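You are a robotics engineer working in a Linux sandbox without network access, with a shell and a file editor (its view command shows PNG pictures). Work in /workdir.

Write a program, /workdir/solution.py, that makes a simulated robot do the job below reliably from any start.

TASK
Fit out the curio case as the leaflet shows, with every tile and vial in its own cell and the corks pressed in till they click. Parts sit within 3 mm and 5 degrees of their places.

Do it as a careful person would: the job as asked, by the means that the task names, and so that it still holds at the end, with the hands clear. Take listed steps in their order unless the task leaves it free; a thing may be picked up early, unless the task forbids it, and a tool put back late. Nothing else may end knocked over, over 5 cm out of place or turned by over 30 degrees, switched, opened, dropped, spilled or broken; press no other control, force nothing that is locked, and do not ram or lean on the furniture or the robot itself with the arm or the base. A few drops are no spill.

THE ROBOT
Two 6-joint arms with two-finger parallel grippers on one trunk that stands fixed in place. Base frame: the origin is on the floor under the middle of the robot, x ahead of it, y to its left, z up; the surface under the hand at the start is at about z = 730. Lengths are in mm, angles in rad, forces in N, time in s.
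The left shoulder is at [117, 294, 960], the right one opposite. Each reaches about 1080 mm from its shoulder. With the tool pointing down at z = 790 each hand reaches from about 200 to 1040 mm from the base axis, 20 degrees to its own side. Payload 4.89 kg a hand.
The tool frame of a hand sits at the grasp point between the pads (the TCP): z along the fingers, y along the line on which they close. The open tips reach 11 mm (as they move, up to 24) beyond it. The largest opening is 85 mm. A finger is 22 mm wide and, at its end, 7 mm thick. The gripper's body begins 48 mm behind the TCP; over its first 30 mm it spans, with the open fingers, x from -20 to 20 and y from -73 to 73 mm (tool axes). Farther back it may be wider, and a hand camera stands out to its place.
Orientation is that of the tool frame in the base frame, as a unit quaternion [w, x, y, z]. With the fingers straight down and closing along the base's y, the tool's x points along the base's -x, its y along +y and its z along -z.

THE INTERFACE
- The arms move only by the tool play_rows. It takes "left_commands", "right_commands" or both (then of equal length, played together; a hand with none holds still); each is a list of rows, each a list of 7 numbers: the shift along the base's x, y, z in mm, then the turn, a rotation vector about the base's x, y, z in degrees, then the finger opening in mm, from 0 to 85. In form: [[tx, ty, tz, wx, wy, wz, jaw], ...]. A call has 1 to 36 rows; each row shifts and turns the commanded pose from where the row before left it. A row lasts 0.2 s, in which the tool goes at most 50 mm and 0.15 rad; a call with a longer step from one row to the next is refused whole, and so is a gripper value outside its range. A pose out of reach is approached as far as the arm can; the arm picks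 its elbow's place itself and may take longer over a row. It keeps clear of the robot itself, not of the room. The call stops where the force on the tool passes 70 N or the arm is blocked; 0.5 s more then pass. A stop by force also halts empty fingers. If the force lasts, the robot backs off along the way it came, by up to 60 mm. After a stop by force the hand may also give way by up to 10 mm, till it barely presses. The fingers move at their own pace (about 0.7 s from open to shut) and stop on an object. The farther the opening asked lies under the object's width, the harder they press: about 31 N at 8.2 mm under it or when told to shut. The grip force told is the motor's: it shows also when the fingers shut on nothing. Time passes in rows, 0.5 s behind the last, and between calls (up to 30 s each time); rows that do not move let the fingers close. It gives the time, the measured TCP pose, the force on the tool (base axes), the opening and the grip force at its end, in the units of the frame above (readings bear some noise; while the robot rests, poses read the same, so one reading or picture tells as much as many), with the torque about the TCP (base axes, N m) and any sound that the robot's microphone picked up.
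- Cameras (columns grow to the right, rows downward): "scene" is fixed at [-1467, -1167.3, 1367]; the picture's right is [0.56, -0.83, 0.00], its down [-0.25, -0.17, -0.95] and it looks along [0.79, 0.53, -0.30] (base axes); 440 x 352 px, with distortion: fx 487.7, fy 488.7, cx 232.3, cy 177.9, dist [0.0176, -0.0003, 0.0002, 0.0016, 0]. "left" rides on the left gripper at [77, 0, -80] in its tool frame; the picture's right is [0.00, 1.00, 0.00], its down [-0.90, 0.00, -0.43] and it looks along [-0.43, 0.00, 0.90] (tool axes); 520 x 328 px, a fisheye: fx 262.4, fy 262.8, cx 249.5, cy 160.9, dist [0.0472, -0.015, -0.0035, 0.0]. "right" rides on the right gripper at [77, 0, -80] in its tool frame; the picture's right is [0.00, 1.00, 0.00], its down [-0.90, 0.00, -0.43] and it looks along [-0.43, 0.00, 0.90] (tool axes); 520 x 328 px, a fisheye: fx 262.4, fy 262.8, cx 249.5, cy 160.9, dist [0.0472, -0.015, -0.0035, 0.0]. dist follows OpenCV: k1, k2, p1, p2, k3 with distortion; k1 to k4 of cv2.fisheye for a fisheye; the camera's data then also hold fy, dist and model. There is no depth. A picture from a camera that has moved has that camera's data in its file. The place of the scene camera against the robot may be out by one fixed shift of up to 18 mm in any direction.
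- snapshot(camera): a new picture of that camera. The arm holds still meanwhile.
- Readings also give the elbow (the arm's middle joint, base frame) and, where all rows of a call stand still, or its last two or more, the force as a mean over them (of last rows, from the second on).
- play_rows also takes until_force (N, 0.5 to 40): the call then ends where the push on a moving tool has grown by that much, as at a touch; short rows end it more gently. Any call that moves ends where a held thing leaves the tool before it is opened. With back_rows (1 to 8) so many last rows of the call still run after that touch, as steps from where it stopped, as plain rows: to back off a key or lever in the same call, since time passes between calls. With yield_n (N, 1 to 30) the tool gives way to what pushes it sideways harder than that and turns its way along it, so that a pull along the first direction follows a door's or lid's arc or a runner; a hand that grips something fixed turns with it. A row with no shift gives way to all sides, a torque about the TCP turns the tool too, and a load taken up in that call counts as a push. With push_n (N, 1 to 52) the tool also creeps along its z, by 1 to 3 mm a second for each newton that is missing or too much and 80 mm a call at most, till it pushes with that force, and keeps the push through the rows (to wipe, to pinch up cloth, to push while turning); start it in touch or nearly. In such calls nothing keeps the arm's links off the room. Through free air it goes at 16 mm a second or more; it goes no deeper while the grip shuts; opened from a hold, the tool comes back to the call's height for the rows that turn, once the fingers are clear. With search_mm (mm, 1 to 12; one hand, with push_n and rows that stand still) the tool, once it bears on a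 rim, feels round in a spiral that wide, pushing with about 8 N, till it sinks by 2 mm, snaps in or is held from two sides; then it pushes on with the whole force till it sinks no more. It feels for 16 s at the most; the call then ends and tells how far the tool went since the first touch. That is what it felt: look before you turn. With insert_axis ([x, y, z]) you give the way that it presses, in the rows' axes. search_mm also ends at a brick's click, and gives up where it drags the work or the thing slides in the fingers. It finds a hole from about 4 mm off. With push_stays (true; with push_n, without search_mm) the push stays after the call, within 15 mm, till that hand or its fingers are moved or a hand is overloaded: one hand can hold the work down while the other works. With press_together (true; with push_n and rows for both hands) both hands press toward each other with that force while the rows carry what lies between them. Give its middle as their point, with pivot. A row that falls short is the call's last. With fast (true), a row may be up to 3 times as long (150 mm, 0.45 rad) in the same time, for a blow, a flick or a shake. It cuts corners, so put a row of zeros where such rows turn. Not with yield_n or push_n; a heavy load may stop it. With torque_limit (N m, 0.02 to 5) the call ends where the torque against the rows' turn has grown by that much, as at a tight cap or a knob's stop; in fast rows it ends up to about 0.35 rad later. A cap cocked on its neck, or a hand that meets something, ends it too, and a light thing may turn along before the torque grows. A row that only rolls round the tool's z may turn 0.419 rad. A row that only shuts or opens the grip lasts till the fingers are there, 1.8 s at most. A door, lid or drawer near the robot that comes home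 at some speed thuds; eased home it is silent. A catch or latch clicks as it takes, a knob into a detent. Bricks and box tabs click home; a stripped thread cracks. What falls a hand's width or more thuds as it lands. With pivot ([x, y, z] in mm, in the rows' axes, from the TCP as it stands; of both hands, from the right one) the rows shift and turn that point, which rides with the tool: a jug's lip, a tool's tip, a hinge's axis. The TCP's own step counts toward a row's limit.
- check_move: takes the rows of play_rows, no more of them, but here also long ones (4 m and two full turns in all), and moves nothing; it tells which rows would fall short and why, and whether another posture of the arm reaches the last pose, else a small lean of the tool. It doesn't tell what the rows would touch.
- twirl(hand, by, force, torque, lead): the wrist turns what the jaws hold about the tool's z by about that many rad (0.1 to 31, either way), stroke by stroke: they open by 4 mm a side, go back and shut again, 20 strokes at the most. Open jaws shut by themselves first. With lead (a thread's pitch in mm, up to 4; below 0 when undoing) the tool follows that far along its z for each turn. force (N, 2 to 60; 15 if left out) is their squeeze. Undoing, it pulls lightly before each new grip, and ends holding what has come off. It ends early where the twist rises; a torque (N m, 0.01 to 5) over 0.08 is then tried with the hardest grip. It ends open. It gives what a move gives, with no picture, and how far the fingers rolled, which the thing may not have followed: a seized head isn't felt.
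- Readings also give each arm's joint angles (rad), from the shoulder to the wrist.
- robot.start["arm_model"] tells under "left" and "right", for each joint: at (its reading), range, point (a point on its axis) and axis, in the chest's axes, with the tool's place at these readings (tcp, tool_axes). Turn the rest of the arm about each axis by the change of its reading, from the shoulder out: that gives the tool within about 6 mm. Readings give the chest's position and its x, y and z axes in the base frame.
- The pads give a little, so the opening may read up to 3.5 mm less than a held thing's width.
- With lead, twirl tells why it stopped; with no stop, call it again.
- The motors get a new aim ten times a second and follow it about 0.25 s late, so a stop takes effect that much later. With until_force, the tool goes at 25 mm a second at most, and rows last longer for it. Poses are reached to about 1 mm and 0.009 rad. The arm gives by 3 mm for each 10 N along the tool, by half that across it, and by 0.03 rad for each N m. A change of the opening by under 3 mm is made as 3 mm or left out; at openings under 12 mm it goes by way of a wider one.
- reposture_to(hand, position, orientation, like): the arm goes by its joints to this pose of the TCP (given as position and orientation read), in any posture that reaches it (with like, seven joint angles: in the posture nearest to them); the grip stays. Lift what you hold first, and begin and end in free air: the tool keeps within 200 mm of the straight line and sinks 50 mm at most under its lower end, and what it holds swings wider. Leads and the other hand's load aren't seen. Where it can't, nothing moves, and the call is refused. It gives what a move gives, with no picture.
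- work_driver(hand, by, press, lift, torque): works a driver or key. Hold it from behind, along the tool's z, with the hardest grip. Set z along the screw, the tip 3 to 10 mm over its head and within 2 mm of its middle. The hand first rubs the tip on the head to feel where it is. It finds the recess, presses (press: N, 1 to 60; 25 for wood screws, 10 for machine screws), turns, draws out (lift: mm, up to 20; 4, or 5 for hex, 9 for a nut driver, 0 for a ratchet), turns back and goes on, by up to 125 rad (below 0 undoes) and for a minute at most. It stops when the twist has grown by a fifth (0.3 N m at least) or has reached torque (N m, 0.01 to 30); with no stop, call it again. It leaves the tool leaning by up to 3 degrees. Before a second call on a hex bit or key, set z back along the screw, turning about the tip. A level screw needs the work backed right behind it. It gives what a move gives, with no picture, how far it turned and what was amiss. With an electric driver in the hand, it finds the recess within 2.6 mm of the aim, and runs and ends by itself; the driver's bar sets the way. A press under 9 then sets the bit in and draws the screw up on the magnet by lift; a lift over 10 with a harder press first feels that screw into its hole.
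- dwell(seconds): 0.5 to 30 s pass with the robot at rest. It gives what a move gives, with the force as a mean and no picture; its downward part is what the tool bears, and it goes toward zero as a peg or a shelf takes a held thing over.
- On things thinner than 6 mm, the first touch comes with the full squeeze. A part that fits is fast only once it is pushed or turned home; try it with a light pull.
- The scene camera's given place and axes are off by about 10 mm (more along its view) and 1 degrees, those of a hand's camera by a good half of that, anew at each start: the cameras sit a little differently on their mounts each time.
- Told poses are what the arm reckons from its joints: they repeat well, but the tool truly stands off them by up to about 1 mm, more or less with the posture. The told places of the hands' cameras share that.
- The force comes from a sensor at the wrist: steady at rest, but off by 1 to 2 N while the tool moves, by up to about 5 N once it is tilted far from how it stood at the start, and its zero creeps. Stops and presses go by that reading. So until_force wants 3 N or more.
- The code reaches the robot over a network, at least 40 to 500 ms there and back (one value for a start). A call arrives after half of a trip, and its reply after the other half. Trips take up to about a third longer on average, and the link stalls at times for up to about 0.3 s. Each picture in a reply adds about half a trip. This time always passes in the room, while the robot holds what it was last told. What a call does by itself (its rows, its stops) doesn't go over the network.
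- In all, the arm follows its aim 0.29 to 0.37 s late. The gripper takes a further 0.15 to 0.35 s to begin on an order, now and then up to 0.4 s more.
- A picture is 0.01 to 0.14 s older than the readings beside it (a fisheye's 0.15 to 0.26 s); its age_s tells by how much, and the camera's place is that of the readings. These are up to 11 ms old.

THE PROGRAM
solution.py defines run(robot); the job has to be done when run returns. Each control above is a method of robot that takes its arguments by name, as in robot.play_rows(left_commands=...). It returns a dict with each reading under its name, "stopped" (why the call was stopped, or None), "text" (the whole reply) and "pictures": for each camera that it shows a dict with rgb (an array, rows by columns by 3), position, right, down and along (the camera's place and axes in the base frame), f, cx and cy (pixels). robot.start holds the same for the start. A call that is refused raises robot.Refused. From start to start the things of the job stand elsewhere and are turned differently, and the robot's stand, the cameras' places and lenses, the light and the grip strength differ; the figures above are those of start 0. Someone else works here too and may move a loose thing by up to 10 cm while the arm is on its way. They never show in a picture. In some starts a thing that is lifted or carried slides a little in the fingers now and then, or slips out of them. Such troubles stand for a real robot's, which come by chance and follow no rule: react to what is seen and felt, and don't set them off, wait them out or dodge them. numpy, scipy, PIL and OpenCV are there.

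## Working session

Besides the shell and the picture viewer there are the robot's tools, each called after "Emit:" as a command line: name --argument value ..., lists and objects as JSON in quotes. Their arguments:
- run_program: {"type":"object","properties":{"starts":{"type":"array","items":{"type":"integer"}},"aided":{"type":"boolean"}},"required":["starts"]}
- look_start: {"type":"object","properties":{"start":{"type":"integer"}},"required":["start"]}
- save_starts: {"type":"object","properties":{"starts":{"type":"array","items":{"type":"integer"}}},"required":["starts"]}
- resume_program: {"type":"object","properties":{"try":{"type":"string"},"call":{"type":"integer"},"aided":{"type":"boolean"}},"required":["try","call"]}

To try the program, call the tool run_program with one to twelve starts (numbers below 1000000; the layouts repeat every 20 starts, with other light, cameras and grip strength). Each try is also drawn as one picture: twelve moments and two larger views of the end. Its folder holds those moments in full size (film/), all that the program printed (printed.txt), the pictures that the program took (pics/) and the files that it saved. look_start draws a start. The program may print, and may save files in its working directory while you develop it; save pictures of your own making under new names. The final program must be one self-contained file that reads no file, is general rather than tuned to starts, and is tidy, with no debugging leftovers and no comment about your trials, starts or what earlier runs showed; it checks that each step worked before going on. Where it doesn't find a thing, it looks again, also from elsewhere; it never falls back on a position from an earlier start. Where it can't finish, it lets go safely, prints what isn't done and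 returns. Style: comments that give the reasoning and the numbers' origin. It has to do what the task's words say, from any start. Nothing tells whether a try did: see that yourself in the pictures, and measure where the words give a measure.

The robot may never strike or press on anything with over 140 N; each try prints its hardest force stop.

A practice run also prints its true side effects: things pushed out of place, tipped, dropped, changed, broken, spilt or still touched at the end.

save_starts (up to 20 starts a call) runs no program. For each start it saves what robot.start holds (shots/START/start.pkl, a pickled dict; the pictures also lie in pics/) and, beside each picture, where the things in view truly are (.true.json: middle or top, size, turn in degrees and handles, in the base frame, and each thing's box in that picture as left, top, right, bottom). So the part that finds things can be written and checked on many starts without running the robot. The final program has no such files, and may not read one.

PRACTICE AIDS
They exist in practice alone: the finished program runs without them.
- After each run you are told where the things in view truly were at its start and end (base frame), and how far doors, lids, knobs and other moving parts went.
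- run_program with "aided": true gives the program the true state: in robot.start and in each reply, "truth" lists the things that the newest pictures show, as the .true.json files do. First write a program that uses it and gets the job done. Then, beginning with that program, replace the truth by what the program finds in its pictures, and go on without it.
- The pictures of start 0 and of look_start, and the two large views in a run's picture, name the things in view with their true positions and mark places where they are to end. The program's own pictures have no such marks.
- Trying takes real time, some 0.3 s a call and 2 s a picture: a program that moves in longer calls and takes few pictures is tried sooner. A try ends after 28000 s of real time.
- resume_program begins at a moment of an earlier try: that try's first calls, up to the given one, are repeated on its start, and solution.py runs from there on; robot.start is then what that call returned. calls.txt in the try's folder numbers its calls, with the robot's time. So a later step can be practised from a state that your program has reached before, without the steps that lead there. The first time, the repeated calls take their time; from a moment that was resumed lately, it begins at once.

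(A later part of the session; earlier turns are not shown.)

View /workdir/pics/m0.png

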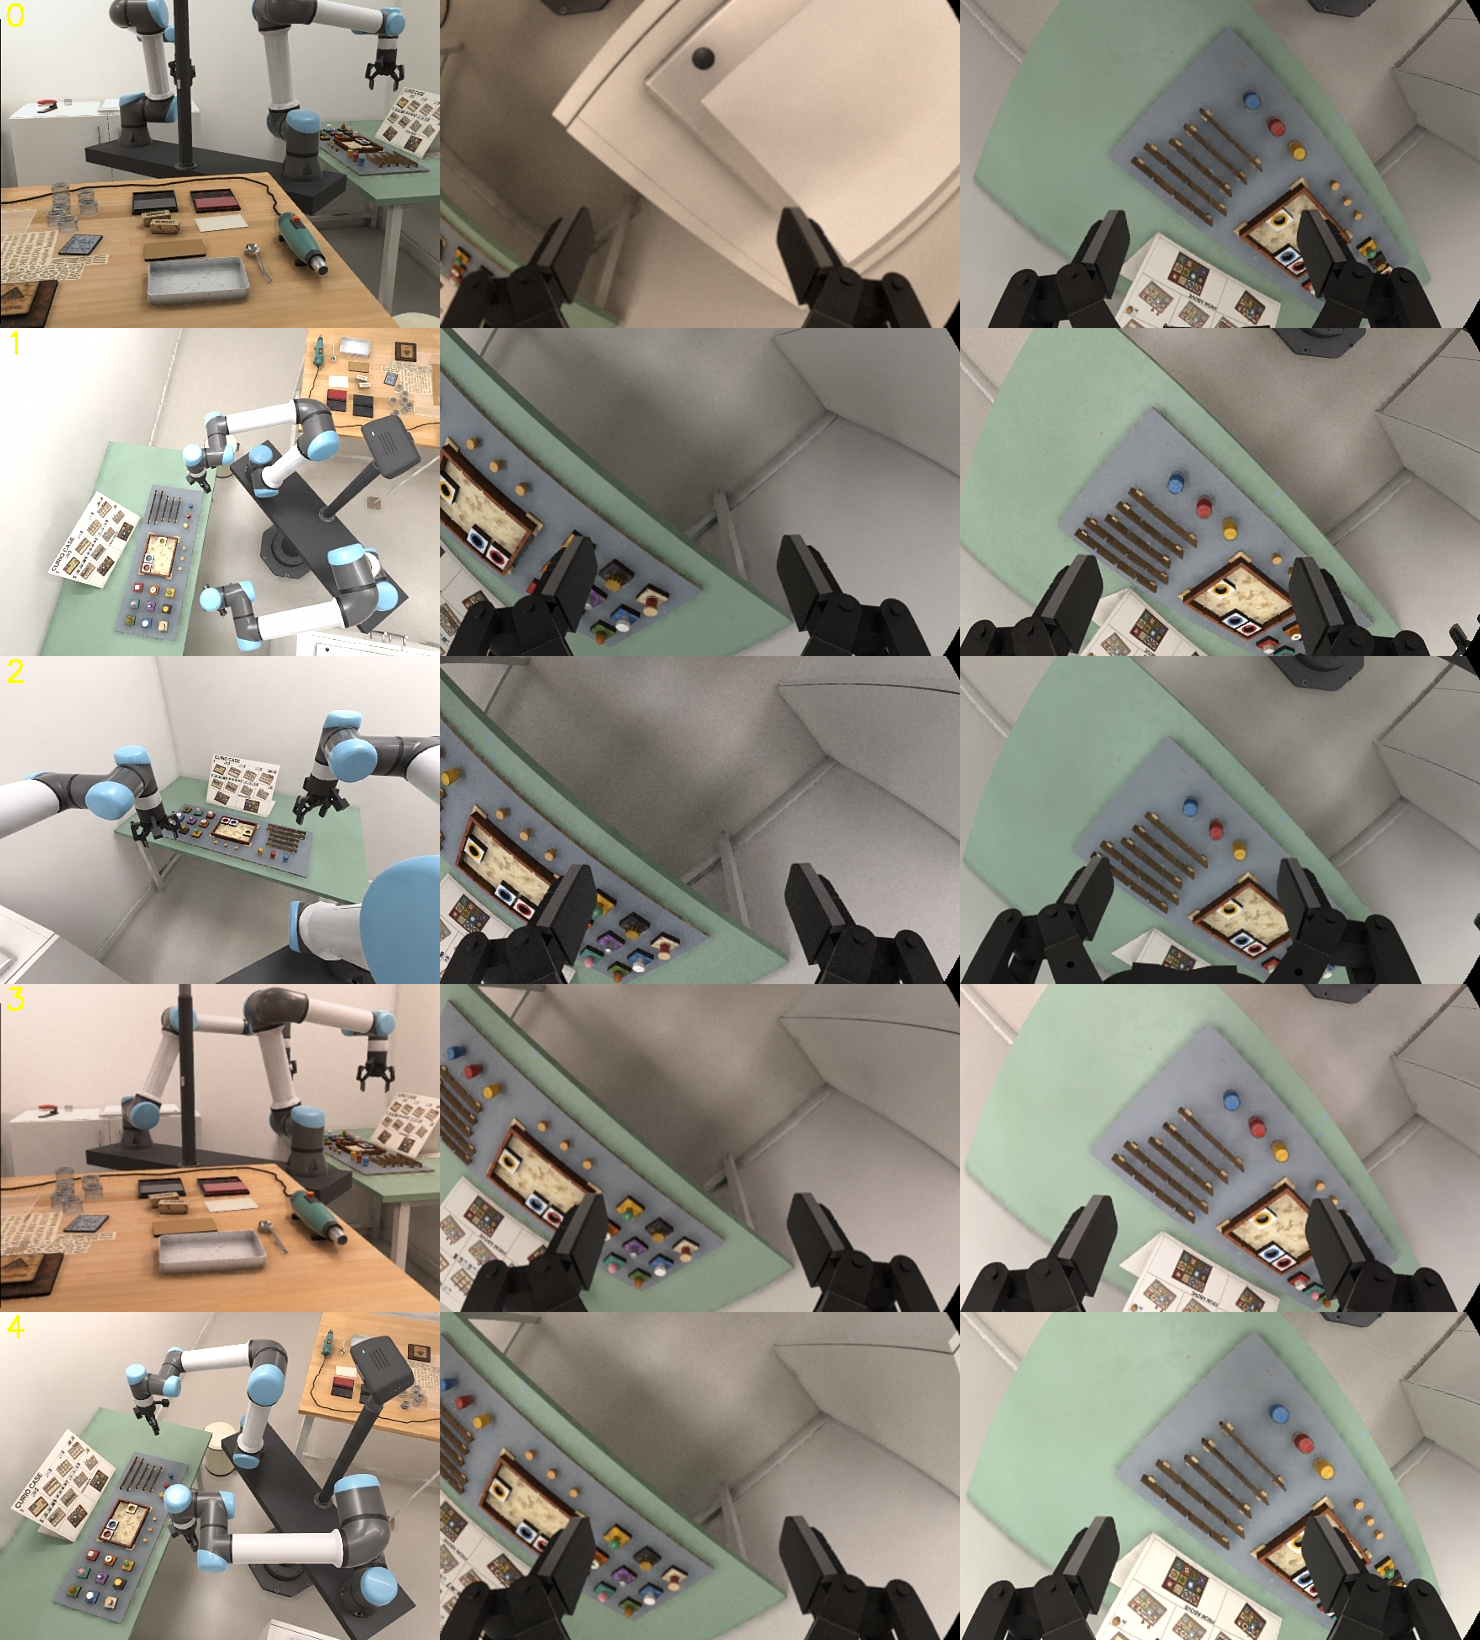

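View /workdir/pics/m10.png

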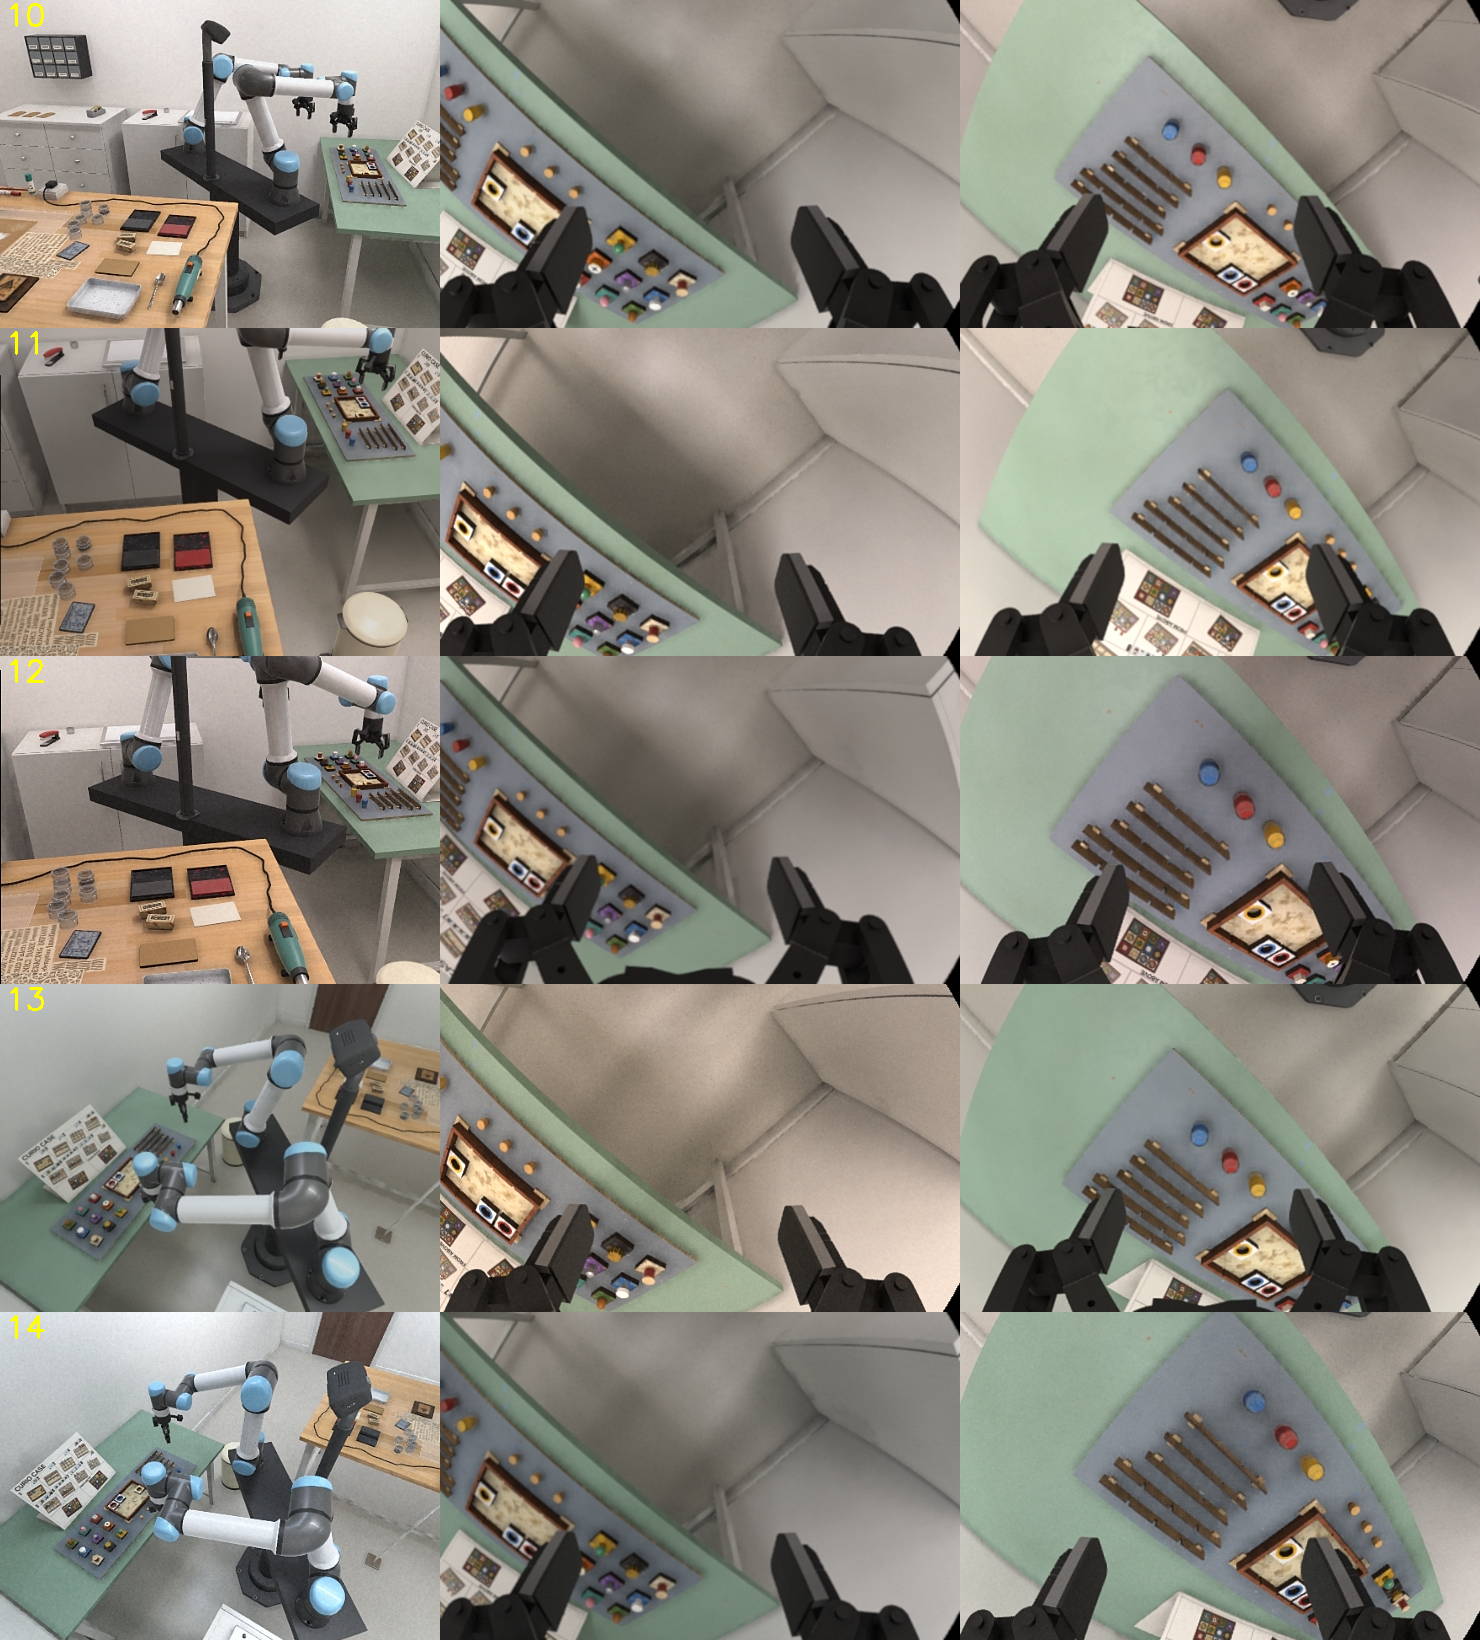

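Emit:
save_starts --starts '[20,21,47,133,1009,5014,77777,999999]'

```text
shots/20: start.pkl, pics/000_scene.true.json, pics/000_right.true.json, pics/000_left.true.json
shots/21: start.pkl, pics/000_scene.true.json, pics/000_right.true.json, pics/000_left.true.json
shots/47: start.pkl, pics/000_scene.true.json, pics/000_right.true.json, pics/000_left.true.json
shots/133: start.pkl, pics/000_scene.true.json, pics/000_right.true.json, pics/000_left.true.json
shots/1009: start.pkl, pics/000_scene.true.json, pics/000_right.true.json, pics/000_left.true.json
shots/5014: start.pkl, pics/000_scene.true.json, pics/000_right.true.json, pics/000_left.true.json
shots/77777: start.pkl, pics/000_scene.true.json, pics/000_right.true.json, pics/000_left.true.json
shots/999999: start.pkl, pics/000_scene.true.json, pics/000_right.true.json, pics/000_left.true.json
```

```bash
cd /workdir; python3 - <<'E'
import pickle, json, glob, numpy as np
import collections
for d in sorted(glob.glob('shots/*'),key=lambda s:int(s.split('/')[1])):
    s=pickle.load(open(d+'/start.pkl','rb'))
    th={}
    for c in ['scene','left','right']:
        for t in json.load(open(f'{d}/pics/000_{c}.true.json'))['things']:
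            th[(t['name'],tuple(t['centre']))]=t
    print(d, hash(tuple(sorted(th)))%1000, s['left_position'],s['right_position'],s['right_orientation'])
    for c in ['scene','left','right']:
        p=s['pictures'][c]
        if c=='scene': print('    ',c,p['rgb'].shape,p['position'],p['f'],p['model'] if 'model' in p else None)
        else: print('    ',c,p['rgb'].shape,np.round(p['position']-s[c+'_position'],1),p['along'],p['f'],p['cx'],p['cy'],p.get('dist'),p.get('model'))
E
```

```text
shots/0 916 [440.8, 444.9, 1026.8] [478.1, -558.1, 1076.8] [0.0, 0.0, 1.0, 0.0]
     scene (352, 440, 3) [-1467.  -1167.3  1367. ] 487.7 radial
     left (328, 520, 3) [-76.5  -0.3  79.4] [ 0.4312 -0.0012 -0.9023] 262.4 249.5 160.9 [ 0.0472 -0.015  -0.0035  0.    ] fisheye
     right (328, 520, 3) [-77.   -0.2  79.4] [ 0.4312 -0.0014 -0.9022] 262.4 249.5 160.9 [ 0.0472 -0.015  -0.0035  0.    ] fisheye
shots/1 916 [645.8, 10.1, 984.9] [398.4, -449.9, 1058.7] [0.0, -0.001, 1.0, 0.0]
     scene (352, 440, 3) [ 576.5   74.5 2309.5] 288.0 radial
     left (328, 520, 3) [-77.2   0.3  79.6] [ 4.294e-01 -9.000e-04 -9.031e-01] 262.4 249.5 160.9 [ 0.0472 -0.015  -0.0035  0.    ] fisheye
     right (328, 520, 3) [-76.7  -0.2  79.6] [ 4.301e-01 -3.000e-04 -9.028e-01] 262.4 249.5 160.9 [ 0.0472 -0.015  -0.0035  0.    ] fisheye
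shots/2 916 [560.5, -1.4, 1011.5] [395.7, -472.0, 1071.2] [0.0, -0.001, 1.0, 0.0]
     scene (352, 440, 3) [  11.9  -42.3 1488.7] 202.2 radial
     left (328, 520, 3) [-76.5  -0.3  79.3] [ 0.4301  0.001  -0.9028] 262.4 249.5 160.9 [ 0.0472 -0.015  -0.0035  0.    ] fisheye
     right (328, 520, 3) [-77.1  -0.6  79.6] [ 0.4305  0.0022 -0.9026] 262.4 249.5 160.9 [ 0.0472 -0.015  -0.0035  0.    ] fisheye
shots/3 916 [558.5, -46.1, 1080.1] [444.8, -524.1, 1068.6] [0.0, -0.001, 1.0, 0.0]
     scene (352, 440, 3) [-1500.8 -1145.6  1255.5] 487.7 radial
     left (328, 520, 3) [-76.6   0.4  79.4] [ 4.305e-01 -5.000e-04 -9.026e-01] 262.4 249.5 160.9 [ 0.0472 -0.015  -0.0035  0.    ] fisheye
     right (328, 520, 3) [-76.5  -0.3  79.5] [ 4.310e-01 -3.000e-04 -9.024e-01] 262.4 249.5 160.9 [ 0.0472 -0.015  -0.0035  0.    ] fisheye
shots/4 916 [560.0, -23.6, 1082.7] [477.2, -591.6, 1038.8] [0.0, -0.001, 1.0, 0.0]
     scene (352, 440, 3) [ 631.7  394.5 2106.7] 314.6 radial
     left (328, 520, 3) [-76.7   0.1  79. ] [ 0.4302 -0.001  -0.9027] 262.4 249.5 160.9 [ 0.0472 -0.015  -0.0035  0.    ] fisheye
     right (328, 520, 3) [-76.9  -0.3  79.3] [ 0.4306 -0.0014 -0.9025] 262.4 249.5 160.9 [ 0.0472 -0.015  -0.0035  0.    ] fisheye
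shots/5 916 [448.4, 438.9, 1026.6] [392.9, -565.0, 1022.9] [0.0, -0.002, 1.0, 0.0]
     scene (352, 440, 3) [ 428.   689.  1964.4] 271.8 radial
     left (328, 520, 3) [-76.9   0.4  79.1] [ 4.312e-01 -7.000e-04 -9.023e-01] 262.4 249.5 160.9 [ 0.0472 -0.015  -0.0035  0.    ] fisheye
     right (328, 520, 3) [-77.    0.   79.3] [ 4.314e-01  2.000e-04 -9.021e-01] 262.4 249.5 160.9 [ 0.0472 -0.015  -0.0035  0.    ] fisheye
shots/6 916 [557.5, -56.9, 1063.9] [420.5, -457.6, 1078.3] [-0.001, 0.0, 1.0, 0.0]
     scene (352, 440, 3) [-1700.7  -962.6  2071.6] 487.7 radial
     left (328, 520, 3) [-77.3   0.4  79.1] [ 0.4304 -0.0015 -0.9027] 262.4 249.5 160.9 [ 0.0472 -0.015  -0.0035  0.    ] fisheye
     right (328, 520, 3) [-76.7   0.1  79.4] [ 0.4285  0.     -0.9035] 262.4 249.5 160.9 [ 0.0472 -0.015  -0.0035  0.    ] fisheye
shots/7 916 [560.4, 0.6, 988.5] [398.9, -453.4, 1037.5] [0.0, 0.0, 1.0, 0.0]
     scene (352, 440, 3) [ -818.5 -1138.9  1748.4] 296.9 radial
     left (328, 520, 3) [-75.5  -0.4  76.2] [ 4.291e-01 -4.000e-04 -9.032e-01] 262.4 249.5 160.9 [ 0.0472 -0.015  -0.0035  0.    ] fisheye
     right (328, 520, 3) [-77.    0.1  79.5] [ 4.306e-01 -5.000e-04 -9.026e-01] 262.4 249.5 160.9 [ 0.0472 -0.015  -0.0035  0.    ] fisheye
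shots/8 916 [560.4, 13.1, 1035.6] [374.9, -475.7, 1019.5] [0.0, 0.0, 1.0, 0.0]
     scene (352, 440, 3) [  12.3  -37.3 1486.2] 210.7 radial
     left (328, 520, 3) [-76.7  -0.3  79.3] [ 4.296e-01 -8.000e-04 -9.031e-01] 262.4 249.5 160.9 [ 0.0472 -0.015  -0.0035  0.    ] fisheye
     right (328, 520, 3) [-77.1  -0.1  79.5] [ 4.284e-01 -3.000e-04 -9.035e-01] 262.4 249.5 160.9 [ 0.0472 -0.015  -0.0035  0.    ] fisheye
shots/9 916 [559.6, -26.7, 1074.2] [448.5, -604.5, 1000.1] [-0.001, -0.001, 1.0, 0.0]
     scene (352, 440, 3) [-1209.1 -1487.7  1471.1] 376.6 radial
     left (328, 520, 3) [-76.7   0.1  79.2] [ 4.313e-01  5.000e-04 -9.022e-01] 262.4 249.5 160.9 [ 0.0472 -0.015  -0.0035  0.    ] fisheye
     right (328, 520, 3) [-76.7  -0.4  79.5] [ 0.4307  0.0017 -0.9025] 262.4 249.5 160.9 [ 0.0472 -0.015  -0.0035  0.    ] fisheye
shots/10 916 [558.8, -42.6, 1045.1] [416.2, -439.7, 1069.4] [0.001, 0.0, 1.0, -0.001]
     scene (352, 440, 3) [-1062.5 -1547.   1656. ] 367.8 radial
     left (328, 520, 3) [-76.7   0.3  79.5] [ 0.4288  0.001  -0.9034] 262.4 249.5 160.9 [ 0.0472 -0.015  -0.0035  0.    ] fisheye
     right (328, 520, 3) [-76.8  -0.1  79.2] [ 0.4298 -0.0017 -0.9029] 262.4 249.5 160.9 [ 0.0472 -0.015  -0.0035  0.    ] fisheye
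shots/11 916 [560.2, 8.8, 999.6] [423.2, -551.1, 1075.5] [0.002, 0.0, 1.0, 0.0]
     scene (352, 440, 3) [-1195.3 -1150.8  1917.7] 457.2 radial
     left (328, 520, 3) [-76.6   0.3  79. ] [ 4.312e-01 -7.000e-04 -9.023e-01] 262.4 249.5 160.9 [ 0.0472 -0.015  -0.0035  0.    ] fisheye
     right (328, 520, 3) [-77.1   0.   79.2] [ 4.335e-01 -1.000e-04 -9.012e-01] 262.4 249.5 160.9 [ 0.0472 -0.015  -0.0035  0.    ] fisheye
shots/12 916 [560.5, 13.7, 1088.5] [470.9, -491.8, 979.7] [0.0, -0.001, 1.0, 0.0]
     scene (352, 440, 3) [-1383.1 -1157.6  1594.4] 487.4 radial
     left (328, 520, 3) [-77.   -0.6  79.5] [ 0.4293  0.0019 -0.9032] 262.4 249.5 160.9 [ 0.0472 -0.015  -0.0035  0.    ] fisheye
     right (328, 520, 3) [-76.7  -0.1  79.5] [ 4.305e-01 -2.000e-04 -9.026e-01] 262.4 249.5 160.9 [ 0.0472 -0.015  -0.0035  0.    ] fisheye
shots/13 916 [604.7, 15.2, 1004.0] [422.4, -481.1, 1001.3] [0.0, 0.0, 1.0, 0.0]
     scene (352, 440, 3) [ 508.1  618.6 1991.1] 279.9 radial
     left (328, 520, 3) [-77.3   0.1  79.2] [ 4.310e-01 -4.000e-04 -9.023e-01] 262.4 249.5 160.9 [ 0.0472 -0.015  -0.0035  0.    ] fisheye
     right (328, 520, 3) [-76.8   0.2  79. ] [ 4.316e-01 -6.000e-04 -9.020e-01] 262.4 249.5 160.9 [ 0.0472 -0.015  -0.0035  0.    ] fisheye
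shots/14 916 [560.4, -6.8, 1065.3] [502.1, -550.4, 997.4] [0.0, -0.001, 1.0, 0.0]
     scene (352, 440, 3) [ 469.7  597.3 2031.3] 274.0 radial
     left (328, 520, 3) [-77.5  -0.2  79.2] [ 4.298e-01 -5.000e-04 -9.029e-01] 262.4 249.5 160.9 [ 0.0472 -0.015  -0.0035  0.    ] fisheye
     right (328, 520, 3) [-76.9  -0.1  79.1] [ 4.306e-01 -9.000e-04 -9.025e-01] 262.4 249.5 160.9 [ 0.0472 -0.015  -0.0035  0.    ] fisheye
shots/15 916 [448.1, 439.4, 1013.3] [356.3, -513.8, 1041.3] [0.001, -0.001, 1.0, -0.001]
     scene (352, 440, 3) [   9.6  -46.9 1488.4] 175.5 radial
     left (328, 520, 3) [-77.2   0.2  79.3] [ 0.4321  0.0013 -0.9018] 262.4 249.5 160.9 [ 0.0472 -0.015  -0.0035  0.    ] fisheye
     right (328, 520, 3) [-77.    0.1  78.8] [ 0.4327 -0.001  -0.9016] 262.4 249.5 160.9 [ 0.0472 -0.015  -0.0035  0.    ] fisheye
shots/16 916 [560.4, -3.5, 1023.7] [518.4, -581.7, 1085.7] [0.0, -0.001, 1.0, 0.001]
     scene (352, 440, 3) [ 465.2  488.5 2116.6] 287.8 radial
     left (328, 520, 3) [-77.3   0.   79. ] [ 0.4309  0.0015 -0.9024] 262.4 249.5 160.9 [ 0.0472 -0.015  -0.0035  0.    ] fisheye
     right (328, 520, 3) [-77.2  -0.1  79.4] [ 0.4312  0.0035 -0.9023] 262.4 249.5 160.9 [ 0.0472 -0.015  -0.0035  0.    ] fisheye
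shots/17 916 [471.3, -52.2, 999.1] [392.1, -525.1, 997.1] [0.0, 0.0, 1.0, 0.0]
     scene (352, 440, 3) [ 428.8  151.4 2291.6] 310.4 radial
     left (328, 520, 3) [-77.1   0.   78.9] [ 4.307e-01 -3.000e-04 -9.025e-01] 262.4 249.5 160.9 [ 0.0472 -0.015  -0.0035  0.    ] fisheye
     right (328, 520, 3) [-76.8   0.   79.4] [ 4.313e-01 -3.000e-04 -9.023e-01] 262.4 249.5 160.9 [ 0.0472 -0.015  -0.0035  0.    ] fisheye
shots/18 916 [471.5, -48.3, 990.6] [529.0, -586.1, 1005.2] [0.0, 0.0, 1.0, 0.0]
     scene (352, 440, 3) [ 486.7   78.3 2293.5] 318.7 radial
     left (328, 520, 3) [-77.3  -0.2  79.1] [ 4.289e-01  2.000e-04 -9.033e-01] 262.4 249.5 160.9 [ 0.0472 -0.015  -0.0035  0.    ] fisheye
     right (328, 520, 3) [-77.   -0.2  79.5] [ 4.282e-01 -4.000e-04 -9.037e-01] 262.4 249.5 160.9 [ 0.0472 -0.015  -0.0035  0.    ] fisheye
shots/19 916 [558.8, -43.4, 1061.9] [494.1, -616.3, 1002.1] [0.0, 0.0, 1.0, -0.001]
     scene (352, 440, 3) [  79.3  956.3 2244.4] 324.5 radial
     left (328, 520, 3) [-76.2  -0.6  79.8] [ 0.4282  0.002  -0.9037] 262.4 249.5 160.9 [ 0.0472 -0.015  -0.0035  0.    ] fisheye
     right (328, 520, 3) [-77.    0.   79.6] [ 4.309e-01 -4.000e-04 -9.024e-01] 262.4 249.5 160.9 [ 0.0472 -0.015  -0.0035  0.    ] fisheye
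shots/20 916 [560.6, -25.3, 1075.3] [466.9, -527.1, 1079.6] [0.0, -0.002, 1.0, 0.0]
     scene (352, 440, 3) [-1088.   -878.1  1621.3] 321.4 radial
     left (328, 520, 3) [-77.5  -0.2  79. ] [ 0.4307 -0.0011 -0.9025] 262.4 249.5 160.9 [ 0.0472 -0.015  -0.0035  0.    ] fisheye
     right (328, 520, 3) [-77.   -0.1  79.3] [ 4.282e-01  9.000e-04 -9.037e-01] 262.4 249.5 160.9 [ 0.0472 -0.015  -0.0035  0.    ] fisheye
shots/21 916 [560.3, 15.8, 1017.2] [444.6, -596.7, 1047.3] [0.0, -0.001, 1.0, -0.001]
     scene (352, 440, 3) [ 577.2  462.4 2132.7] 289.5 radial
     left (328, 520, 3) [-77.1   0.   79.5] [ 4.283e-01  9.000e-04 -9.036e-01] 262.4 249.5 160.9 [ 0.0472 -0.015  -0.0035  0.    ] fisheye
     right (328, 520, 3) [-76.7   0.2  79.5] [ 4.301e-01 -3.000e-04 -9.028e-01] 262.4 249.5 160.9 [ 0.0472 -0.015  -0.0035  0.    ] fisheye
shots/47 916 [558.1, -50.9, 979.5] [473.5, -483.9, 994.2] [-0.001, 0.0, 1.0, 0.001]
     scene (352, 440, 3) [ 399.7  514.3 2109.7] 274.0 radial
     left (328, 520, 3) [-76.8  -0.2  79.4] [ 4.315e-01  7.000e-04 -9.021e-01] 262.4 249.5 160.9 [ 0.0472 -0.015  -0.0035  0.    ] fisheye
     right (328, 520, 3) [-77.   -0.4  79.7] [ 0.4295  0.0012 -0.903 ] 262.4 249.5 160.9 [ 0.0472 -0.015  -0.0035  0.    ] fisheye
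shots/133 916 [560.0, -17.3, 983.4] [462.0, -525.6, 1004.7] [0.0, -0.001, 1.0, 0.0]
     scene (352, 440, 3) [-1462.3 -1145.5  1401.1] 487.7 radial
     left (328, 520, 3) [-76.7  -0.1  79.2] [ 4.292e-01  8.000e-04 -9.032e-01] 262.4 249.5 160.9 [ 0.0472 -0.015  -0.0035  0.    ] fisheye
     right (328, 520, 3) [-76.8  -0.2  79.1] [ 4.297e-01 -1.000e-04 -9.029e-01] 262.4 249.5 160.9 [ 0.0472 -0.015  -0.0035  0.    ] fisheye
shots/1009 916 [559.3, -38.1, 1038.5] [535.2, -603.5, 1006.3] [-0.001, -0.001, 1.0, 0.0]
     scene (352, 440, 3) [ 508.4  450.8 2126.3] 296.8 radial
     left (328, 520, 3) [-76.9  -0.1  79.4] [ 0.4299  0.0013 -0.9028] 262.4 249.5 160.9 [ 0.0472 -0.015  -0.0035  0.    ] fisheye
     right (328, 520, 3) [-76.8  -0.3  79.9] [ 0.4273  0.0015 -0.9041] 262.4 249.5 160.9 [ 0.0472 -0.015  -0.0035  0.    ] fisheye
shots/5014 916 [560.4, -16.9, 992.1] [501.5, -541.5, 1064.7] [0.0, 0.0, 1.0, 0.0]
     scene (352, 440, 3) [ 385.2  114.1 2316. ] 289.8 radial
     left (328, 520, 3) [-76.9  -0.5  79.1] [ 0.4331  0.0014 -0.9013] 262.4 249.5 160.9 [ 0.0472 -0.015  -0.0035  0.    ] fisheye
     right (328, 520, 3) [-77.   -0.1  79.2] [ 0.4328  0.0016 -0.9015] 262.4 249.5 160.9 [ 0.0472 -0.015  -0.0035  0.    ] fisheye
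shots/77777 916 [557.9, -50.7, 1034.2] [452.2, -509.1, 1004.2] [0.0, 0.0, 1.0, 0.0]
     scene (352, 440, 3) [ 391.8  172.9 2292.4] 303.7 radial
     left (328, 520, 3) [-77.3  -0.1  79. ] [ 4.289e-01  9.000e-04 -9.034e-01] 262.4 249.5 160.9 [ 0.0472 -0.015  -0.0035  0.    ] fisheye
     right (328, 520, 3) [-76.9   0.1  79.3] [ 4.291e-01 -3.000e-04 -9.033e-01] 262.4 249.5 160.9 [ 0.0472 -0.015  -0.0035  0.    ] fisheye
shots/999999 916 [559.9, -6.7, 1072.9] [469.2, -593.9, 1043.6] [0.001, -0.001, 1.0, -0.001]
     scene (352, 440, 3) [ 542.9  434.9 2136.1] 301.5 radial
     left (328, 520, 3) [-76.5   0.3  79.4] [ 0.429  -0.0019 -0.9034] 262.4 249.5 160.9 [ 0.0472 -0.015  -0.0035  0.    ] fisheye
     right (328, 520, 3) [-76.8  -0.2  79.4] [ 0.4304 -0.0026 -0.9027] 262.4 249.5 160.9 [ 0.0472 -0.015  -0.0035  0.    ] fisheye
```

```bash
cd /workdir; mkdir -p dev; cat > dev/base.py <<'E'
import numpy as np, cv2, pickle
from scipy.spatial.transform import Rotation as Rot
from PIL import Image
R0=np.diag([-1.,1.,-1.])
def tool_rot(yaw,pitch=0.):
    return Rot.from_euler('z',yaw,degrees=True).as_matrix()@Rot.from_euler('y',-pitch,degrees=True).as_matrix()@R0
def qrot(q): return Rot.from_quat([q[1],q[2],q[3],q[0]]).as_matrix()
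class Arm:
    def __init__(s,robot,name):
        s.r=robot; s.n=name; s.upd(robot.start); s.jaw=min(85,robot.start[name+'_finger_gap'])
    def upd(s,rep):
        s.rep=rep
        s.p=np.array(rep[s.n+'_position'],float); s.R=qrot(rep[s.n+'_orientation'])
    def play(s,rows,**k):
        rep=s.r.play_rows(**{s.n+'_commands':[[float(x) for x in r] for r in rows]},**k); s.upd(rep); return rep
    def rows_to(s,p,R=None,jaw=None,step=40,ang=7.5,p0=None,Rs=None):
        if jaw is not None: s.jaw=jaw
        p0=s.p if p0 is None else p0; Rs=s.R if Rs is None else Rs
        d=np.array(p,float)-p0
        w=np.zeros(3) if R is None else Rot.from_matrix(R@Rs.T).as_rotvec(degrees=True)
        n=int(max(1,np.ceil(np.linalg.norm(d)/step),np.ceil(np.linalg.norm(w)/ang)))
        return [[*(d/n),*(w/n),s.jaw]]*n
    def go(s,p,R=None,jaw=None,step=40,**k):
        rows=s.rows_to(p,R,jaw,step)
        for i in range(0,len(rows),36): rep=s.play(rows[i:i+36],**k)
        return rep
    def snap(s):
        rep=s.r.snapshot(camera=s.n); s.upd(rep)
        pic=dict(rep['pictures'][s.n]); pic['tcp']=s.p.copy(); pic['R']=s.R.copy(); pic['truth']=rep.get('truth'); pic['gap']=rep[s.n+'_finger_gap']
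        return pic
U=np.array([1,1,0])/2**.5; V=np.array([1,-1,0])/2**.5
def W(u,v,z): return u*U+v*V+np.array([0,0,z])
E
cat dev/base.py > solution.py; cat >> solution.py <<'E'
def run(robot):
    print(robot.start.get('truth'))
    a=Arm(robot,'right')
    pics=[]
    for (u,v,z,pitch) in [(250,700,1050,0),(250,750,1000,30),(200,860,930,45),(120,880,900,45),(280,880,900,45),(250,800,880,-25),(250,760,830,-10),(30,800,850,-20),(30,700,850,-20),(250,680,830,-20),(480,800,880,-20),(600,800,880,-20)]:
        rep=a.go(W(u,v,z),tool_rot(-45,pitch))
        print(rep['text'], list(rep['pictures']))
        pics.append(a.snap())
        print(a.p-W(u,v,z))
    print(a.rep['text'])
    pickle.dump(pics,open('explore1.pkl','wb'))
E
python3 - <<'E'
import numpy as np
U=np.array([1,1])/2**.5; V=np.array([1,-1])/2**.5
import json
for t in json.load(open('/workdir/shots/0/pics/000_scene.true.json'))['things']:
    c=np.array(t['centre'][:2]); print(t['name'],round(c@U,1),round(c@V,1))
E
```

```text
short divider 23.3 760.1
short divider 23.3 796.9
short divider 23.3 833.7
long divider 23.3 870.4
long divider 23.3 908.6
cream reel tile 625.1 704.3
red die tile 465.3 875.4
black cog tile 545.2 705.0
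blue knob tile 625.8 789.8
yellow marble tile 465.3 704.3
purple thimble tile 545.2 789.8
green acorn tile 625.8 874.7
orange compass tile 466.0 789.8
teal bead tile 545.2 874.7
red pigment vial 50.2 689.4
blue pigment vial -9.9 690.1
```

Emit:
run_program --starts '[0]' --aided true

```text
start 0: the program crashed; ended at 3 s after 2 calls; force stops 0; side effects: none; picture: runs/004_start0/film.png
truly, at the start (base frame, mm): short divider middle [554.0, -521.0, 751.0], turned -135.0 degrees; short divider middle [580.0, -547.0, 751.0], turned -135.0 degrees; short divider middle [606.0, -573.0, 751.0], turned -135.0 degrees; long divider middle [632.0, -599.0, 751.0], turned -135.0 degrees; long divider middle [659.0, -626.0, 751.0], turned -135.0 degrees; cream reel tile middle [940.0, -56.0, 762.0], turned -128.0 degrees; red die tile middle [948.0, -290.0, 758.0], turned -133.0 degrees; black cog tile middle [884.0, -113.0, 758.0], turned -138.0 degrees; blue knob tile middle [1001.0, -116.0, 762.0], turned -130.0 degrees; yellow marble tile middle [827.0, -169.0, 762.0], turned -135.0 degrees; purple thimble tile middle [944.0, -173.0, 760.0], turned -140.0 degrees; green acorn tile middle [1061.0, -176.0, 764.0], turned -132.0 degrees; orange compass tile middle [888.0, -229.0, 757.0], turned -137.0 degrees; teal bead tile middle [1004.0, -233.0, 761.0], turned -129.0 degrees; red pigment vial middle [523.0, -452.0, 767.0], turned -135.0 degrees; blue pigment vial middle [481.0, -495.0, 767.0], turned -135.0 degrees
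truly, at the end (base frame, mm): short divider middle [554.0, -521.0, 751.0], turned -135.0 degrees; short divider middle [580.0, -547.0, 751.0], turned -135.0 degrees; short divider middle [606.0, -573.0, 751.0], turned -135.0 degrees; long divider middle [632.0, -599.0, 751.0], turned -135.0 degrees; long divider middle [659.0, -626.0, 751.0], turned -135.0 degrees; cream reel tile middle [940.0, -56.0, 762.0], turned -128.0 degrees; red die tile middle [948.0, -290.0, 758.0], turned -133.0 degrees; black cog tile middle [884.0, -113.0, 758.0], turned -138.0 degrees; blue knob tile middle [1001.0, -116.0, 762.0], turned -130.0 degrees; yellow marble tile middle [827.0, -169.0, 762.0], turned -135.0 degrees; purple thimble tile middle [944.0, -173.0, 760.0], turned -140.0 degrees; green acorn tile middle [1061.0, -176.0, 764.0], turned -132.0 degrees; orange compass tile middle [888.0, -229.0, 757.0], turned -137.0 degrees; teal bead tile middle [1004.0, -233.0, 761.0], turned -129.0 degrees; red pigment vial middle [523.0, -452.0, 767.0], turned -135.0 degrees; blue pigment vial middle [481.0, -495.0, 767.0], turned -135.0 degrees
op_z': [741.0, 783.0]}, {'name': 'yellow marble tile', 'centre': [827.0, -169.0, 762.0], 'size': [44.0, 44.0, 43.0], 'yaw': -135.0, 'tilt': 0, 'foot_top_z': [741.0, 784.0]}, {'name': 'purple thimble tile', 'centre': [944.0, -173.0, 760.0], 'size': [44.0, 44.0, 39.0], 'yaw': -140.0, 'tilt': 0, 'foot_top_z': [741.0, 780.0]}, {'name': 'green acorn tile', 'centre': [1061.0, -176.0, 764.0], 'size': [44.0, 44.0, 46.0], 'yaw': -132.0, 'tilt': 0, 'foot_top_z': [741.0, 787.0]}, {'name': 'orange compass tile', 'centre': [888.0, -229.0, 757.0], 'size': [44.0, 44.0, 33.0], 'yaw': -137.0, 'tilt': 0, 'foot_top_z': [741.0, 774.0]}, {'name': 'teal bead tile',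 'centre': [1004.0, -233.0, 761.0], 'size': [44.0, 44.0, 41.0], 'yaw': -129.0, 'tilt': 0, 'foot_top_z': [741.0, 782.0]}, {'name': 'red pigment vial', 'centre': [523.0, -452.0, 767.0], 'size': [24.0, 24.0, 52.0], 'yaw': -135.0, 'tilt': 0, 'foot_top_z': [741.0, 793.0]}, {'name': 'blue pigment vial', 'centre': [481.0, -495.0, 767.0], 'size': [24.0, 24.0, 52.0], 'yaw': -135.0, 'tilt': 0, 'foot_top_z': [741.0, 793.0]}]
t: 3.2
left_position: [440.8, 444.7, 1026.9]
left_orientation: [0.0, 0.0, 1.0, 0.0]
left_ft_force: [0.0, -0.2, -0.3]
left_moment: [0.04, 0.01, -0.02]
left_finger_gap: 85.1
left_gripper_force: 0.3
left_joint angles: [-0.424, -0.291, 0.0, 2.115, 1.824, 1.571, -0.422]
left_elbow: [-48.9, 362.8, 1366.9]
right_position: [670.7, -319.4, 1050.1]
right_orientation: [-0.001, 0.383, 0.924, 0.001]
right_ft_force: [0.2, 0.2, -0.1]
right_moment: [-0.03, 0.02, -0.01]
right_finger_gap: 85.1
right_gripper_force: 0.0
right_joint angles: [-0.056, 0.286, 0.0, 1.478, 1.763, 1.567, 0.731]
right_elbow: [180.1, -420.1, 1368.1]
right joints allow a turn about the tool's z of: [2.269, -3.665]
chest position: [0.1, 0.0, 960.0]
chest axes: [[1.0, 0.0, 0.0], [0.0, 1.0, 0.0], [0.0, 0.0, 1.0]] []
Traceback (most recent call last):
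  File "solution.py", line 40, in run
    pics.append(a.snap())
                ~~~~~~^^
  File "solution.py", line 28, in snap
    rep=s.r.snapshot(camera=s.n); s.upd(rep)
                                  ~~~~~^^^^^
  File "solution.py", line 13, in upd
    s.p=np.array(rep[s.n+'_position'],float); s.R=qrot(rep[s.n+'_orientation'])
                 ~~~^^^^^^^^^^^^^^^^^
KeyError: 'right_position'
```

```bash
cd /workdir; sed -i "s/rep=s.r.snapshot(camera=s.n); s.upd(rep)/rep=s.r.snapshot(camera=s.n); s.snaprep=rep/; s/pic\['gap'\]=rep\[/pic['gap']=s.rep[/" dev/base.py
cat dev/base.py > solution.py; cat >> solution.py <<'E'
def run(robot):
    a=Arm(robot,'right')
    pics=[]
    for (u,v,z,pitch) in [(250,700,1050,0),(250,750,1000,30),(200,860,930,45),(120,880,900,45),(280,880,900,45),(250,800,880,-25),(250,760,830,-10),(30,800,850,-20),(30,700,850,-20),(250,680,830,-20),(480,800,880,-20),(600,800,880,-20)]:
        rep=a.go(W(u,v,z),tool_rot(-45,pitch))
        pics.append(a.snap())
        print(np.round(a.p-W(u,v,z),1),rep['stopped'],rep['t'])
    print(a.snaprep['text'], list(a.snaprep), list(a.rep))
    pickle.dump(pics,open('explore1.pkl','wb'))
E
```

```text
(no output)
```

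Emit:
run_program --starts '[0]'

```text
start 0: the program ran to its end; ended at 26 s after 24 calls; force stops 0; side effects: none; picture: runs/005_start0/film.png
truly, at the start (base frame, mm): short divider middle [554.0, -521.0, 751.0], turned -135.0 degrees; short divider middle [580.0, -547.0, 751.0], turned -135.0 degrees; short divider middle [606.0, -573.0, 751.0], turned -135.0 degrees; long divider middle [632.0, -599.0, 751.0], turned -135.0 degrees; long divider middle [659.0, -626.0, 751.0], turned -135.0 degrees; cream reel tile middle [940.0, -56.0, 762.0], turned -128.0 degrees; red die tile middle [948.0, -290.0, 758.0], turned -133.0 degrees; black cog tile middle [884.0, -113.0, 758.0], turned -138.0 degrees; blue knob tile middle [1001.0, -116.0, 762.0], turned -130.0 degrees; yellow marble tile middle [827.0, -169.0, 762.0], turned -135.0 degrees; purple thimble tile middle [944.0, -173.0, 760.0], turned -140.0 degrees; green acorn tile middle [1061.0, -176.0, 764.0], turned -132.0 degrees; orange compass tile middle [888.0, -229.0, 757.0], turned -137.0 degrees; teal bead tile middle [1004.0, -233.0, 761.0], turned -129.0 degrees; red pigment vial middle [523.0, -452.0, 767.0], turned -135.0 degrees; blue pigment vial middle [481.0, -495.0, 767.0], turned -135.0 degrees
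truly, at the end (base frame, mm): short divider middle [554.0, -521.0, 751.0], turned -135.0 degrees; short divider middle [580.0, -547.0, 751.0], turned -135.0 degrees; short divider middle [606.0, -573.0, 751.0], turned -135.0 degrees; long divider middle [632.0, -599.0, 751.0], turned -135.0 degrees; long divider middle [659.0, -626.0, 751.0], turned -135.0 degrees; cream reel tile middle [940.0, -56.0, 762.0], turned -128.0 degrees; red die tile middle [948.0, -290.0, 758.0], turned -133.0 degrees; black cog tile middle [884.0, -113.0, 758.0], turned -138.0 degrees; blue knob tile middle [1001.0, -116.0, 762.0], turned -130.0 degrees; yellow marble tile middle [827.0, -169.0, 762.0], turned -135.0 degrees; purple thimble tile middle [944.0, -173.0, 760.0], turned -140.0 degrees; green acorn tile middle [1061.0, -176.0, 764.0], turned -132.0 degrees; orange compass tile middle [888.0, -229.0, 757.0], turned -137.0 degrees; teal bead tile middle [1004.0, -233.0, 761.0], turned -129.0 degrees; red pigment vial middle [523.0, -452.0, 767.0], turned -135.0 degrees; blue pigment vial middle [481.0, -495.0, 767.0], turned -135.0 degrees
[-0.1  0.5  0. ] None 2.4
[-0.6 -0.7  0.9] None 4.3
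[ 0.1 -0.7  0.4] None 5.9
[-0.   1.  -0.2] None 7.4
[ 0.1 -0.5 -0.6] None 10.0
[0.1 0.3 1. ] None 12.8
[ 0.1 -0.2 -1.2] None 14.3
[ 0.  -0.1  0.4] None 17.2
[0.  0.5 0.4] None 18.7
[ 0.2 -0.9  0.2] None 21.7
[-6.5 -1.5 -1.7] None 24.3
[-91.2 -85.4  -2.2] None 25.4
taken ['stopped', 'text', 'taken', 'pictures'] ['stopped', 'text', 't', 'left_position', 'left_orientation', 'left_ft_force', 'left_moment', 'left_finger_gap', 'left_gripper_force', 'left_joint angles', 'left_elbow', 'right_position', 'right_orientation', 'right_ft_force', 'right_moment', 'right_finger_gap', 'right_gripper_force', 'right_joint angles', 'right_elbow', 'right hand out of reach, approached as far as the arm can', "right joints allow a turn about the tool's z of", 'chest position', 'chest axes', 'pictures']
```

```bash
cd /workdir; ls runs/005_start0 runs/005_start0/*/ | head -80; cat runs/005_start0/calls.txt | head; cat > dev/show.py <<'E'
import pickle, sys, numpy as np, cv2
from PIL import Image
def show(imgs,out,cols=2,scale=1.5,rot=True,labels=None):
    t=[]
    for i,im in enumerate(imgs):
        im=np.asarray(im)
        if im.dtype!=np.uint8: im=np.clip(im,0,255).astype(np.uint8)
        if im.ndim==2: im=np.dstack([im]*3)
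        if rot: im=im[::-1,::-1]
        im=cv2.resize(np.ascontiguousarray(im),None,fx=scale,fy=scale,interpolation=cv2.INTER_CUBIC)
        cv2.putText(im,str(labels[i] if labels else i),(5,22),0,.7,(255,0,255),2)
        t.append(im)
    H=max(x.shape[0] for x in t); Wd=max(x.shape[1] for x in t)
    t=[np.pad(x,((0,H-x.shape[0]),(0,Wd-x.shape[1]),(0,0))) for x in t]
    while len(t)%cols: t.append(np.zeros_like(t[0]))
    Image.fromarray(np.vstack([np.hstack(t[i:i+cols]) for i in range(0,len(t),cols)])).save(out)
if __name__=='__main__':
    pics=pickle.load(open(sys.argv[1],'rb'))
    idx=[int(x) for x in sys.argv[2].split(',')]
    show([pics[i]['rgb'] for i in idx],'/workdir/pics/v.png',cols=int(sys.argv[3]),scale=float(sys.argv[4]),labels=idx)
E
python3 dev/show.py runs/005_start0/explore1.pkl 0,1,2,3,4,5 2 1.8
```

```text
runs/005_start0:
calls.txt
explore1.pkl
film
film.png
pics
printed.txt
solution.py

runs/005_start0/film/:
00_0s.png
01_0s.png
02_6s.png
03_6s.png
04_13s.png
05_13s.png
06_19s.png
07_19s.png
08_24s.png
09_24s.png
10_26s.png
11_26s.png

runs/005_start0/pics/:
000_left.json
000_left.png
000_right.json
000_right.png
000_scene.json
000_scene.png
002_right.json
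002_right.png
004_right.json
004_right.png
007_right.json
007_right.png
009_right.json
009_right.png
011_right.json
011_right.png
014_right.json
014_right.png
016_right.json
016_right.png
018_right.json
018_right.png
021_right.json
021_right.png
023_right.json
023_right.png
026_right.json
026_right.png
028_right.json
028_right.png
1 2.4 s play_rows
2 2.5 s snapshot
3 4.3 s play_rows
4 4.3 s snapshot
5 5.9 s play_rows
6 6.0 s snapshot
7 7.4 s play_rows
8 7.5 s snapshot
9 10.0 s play_rows
10 10.0 s snapshot
```

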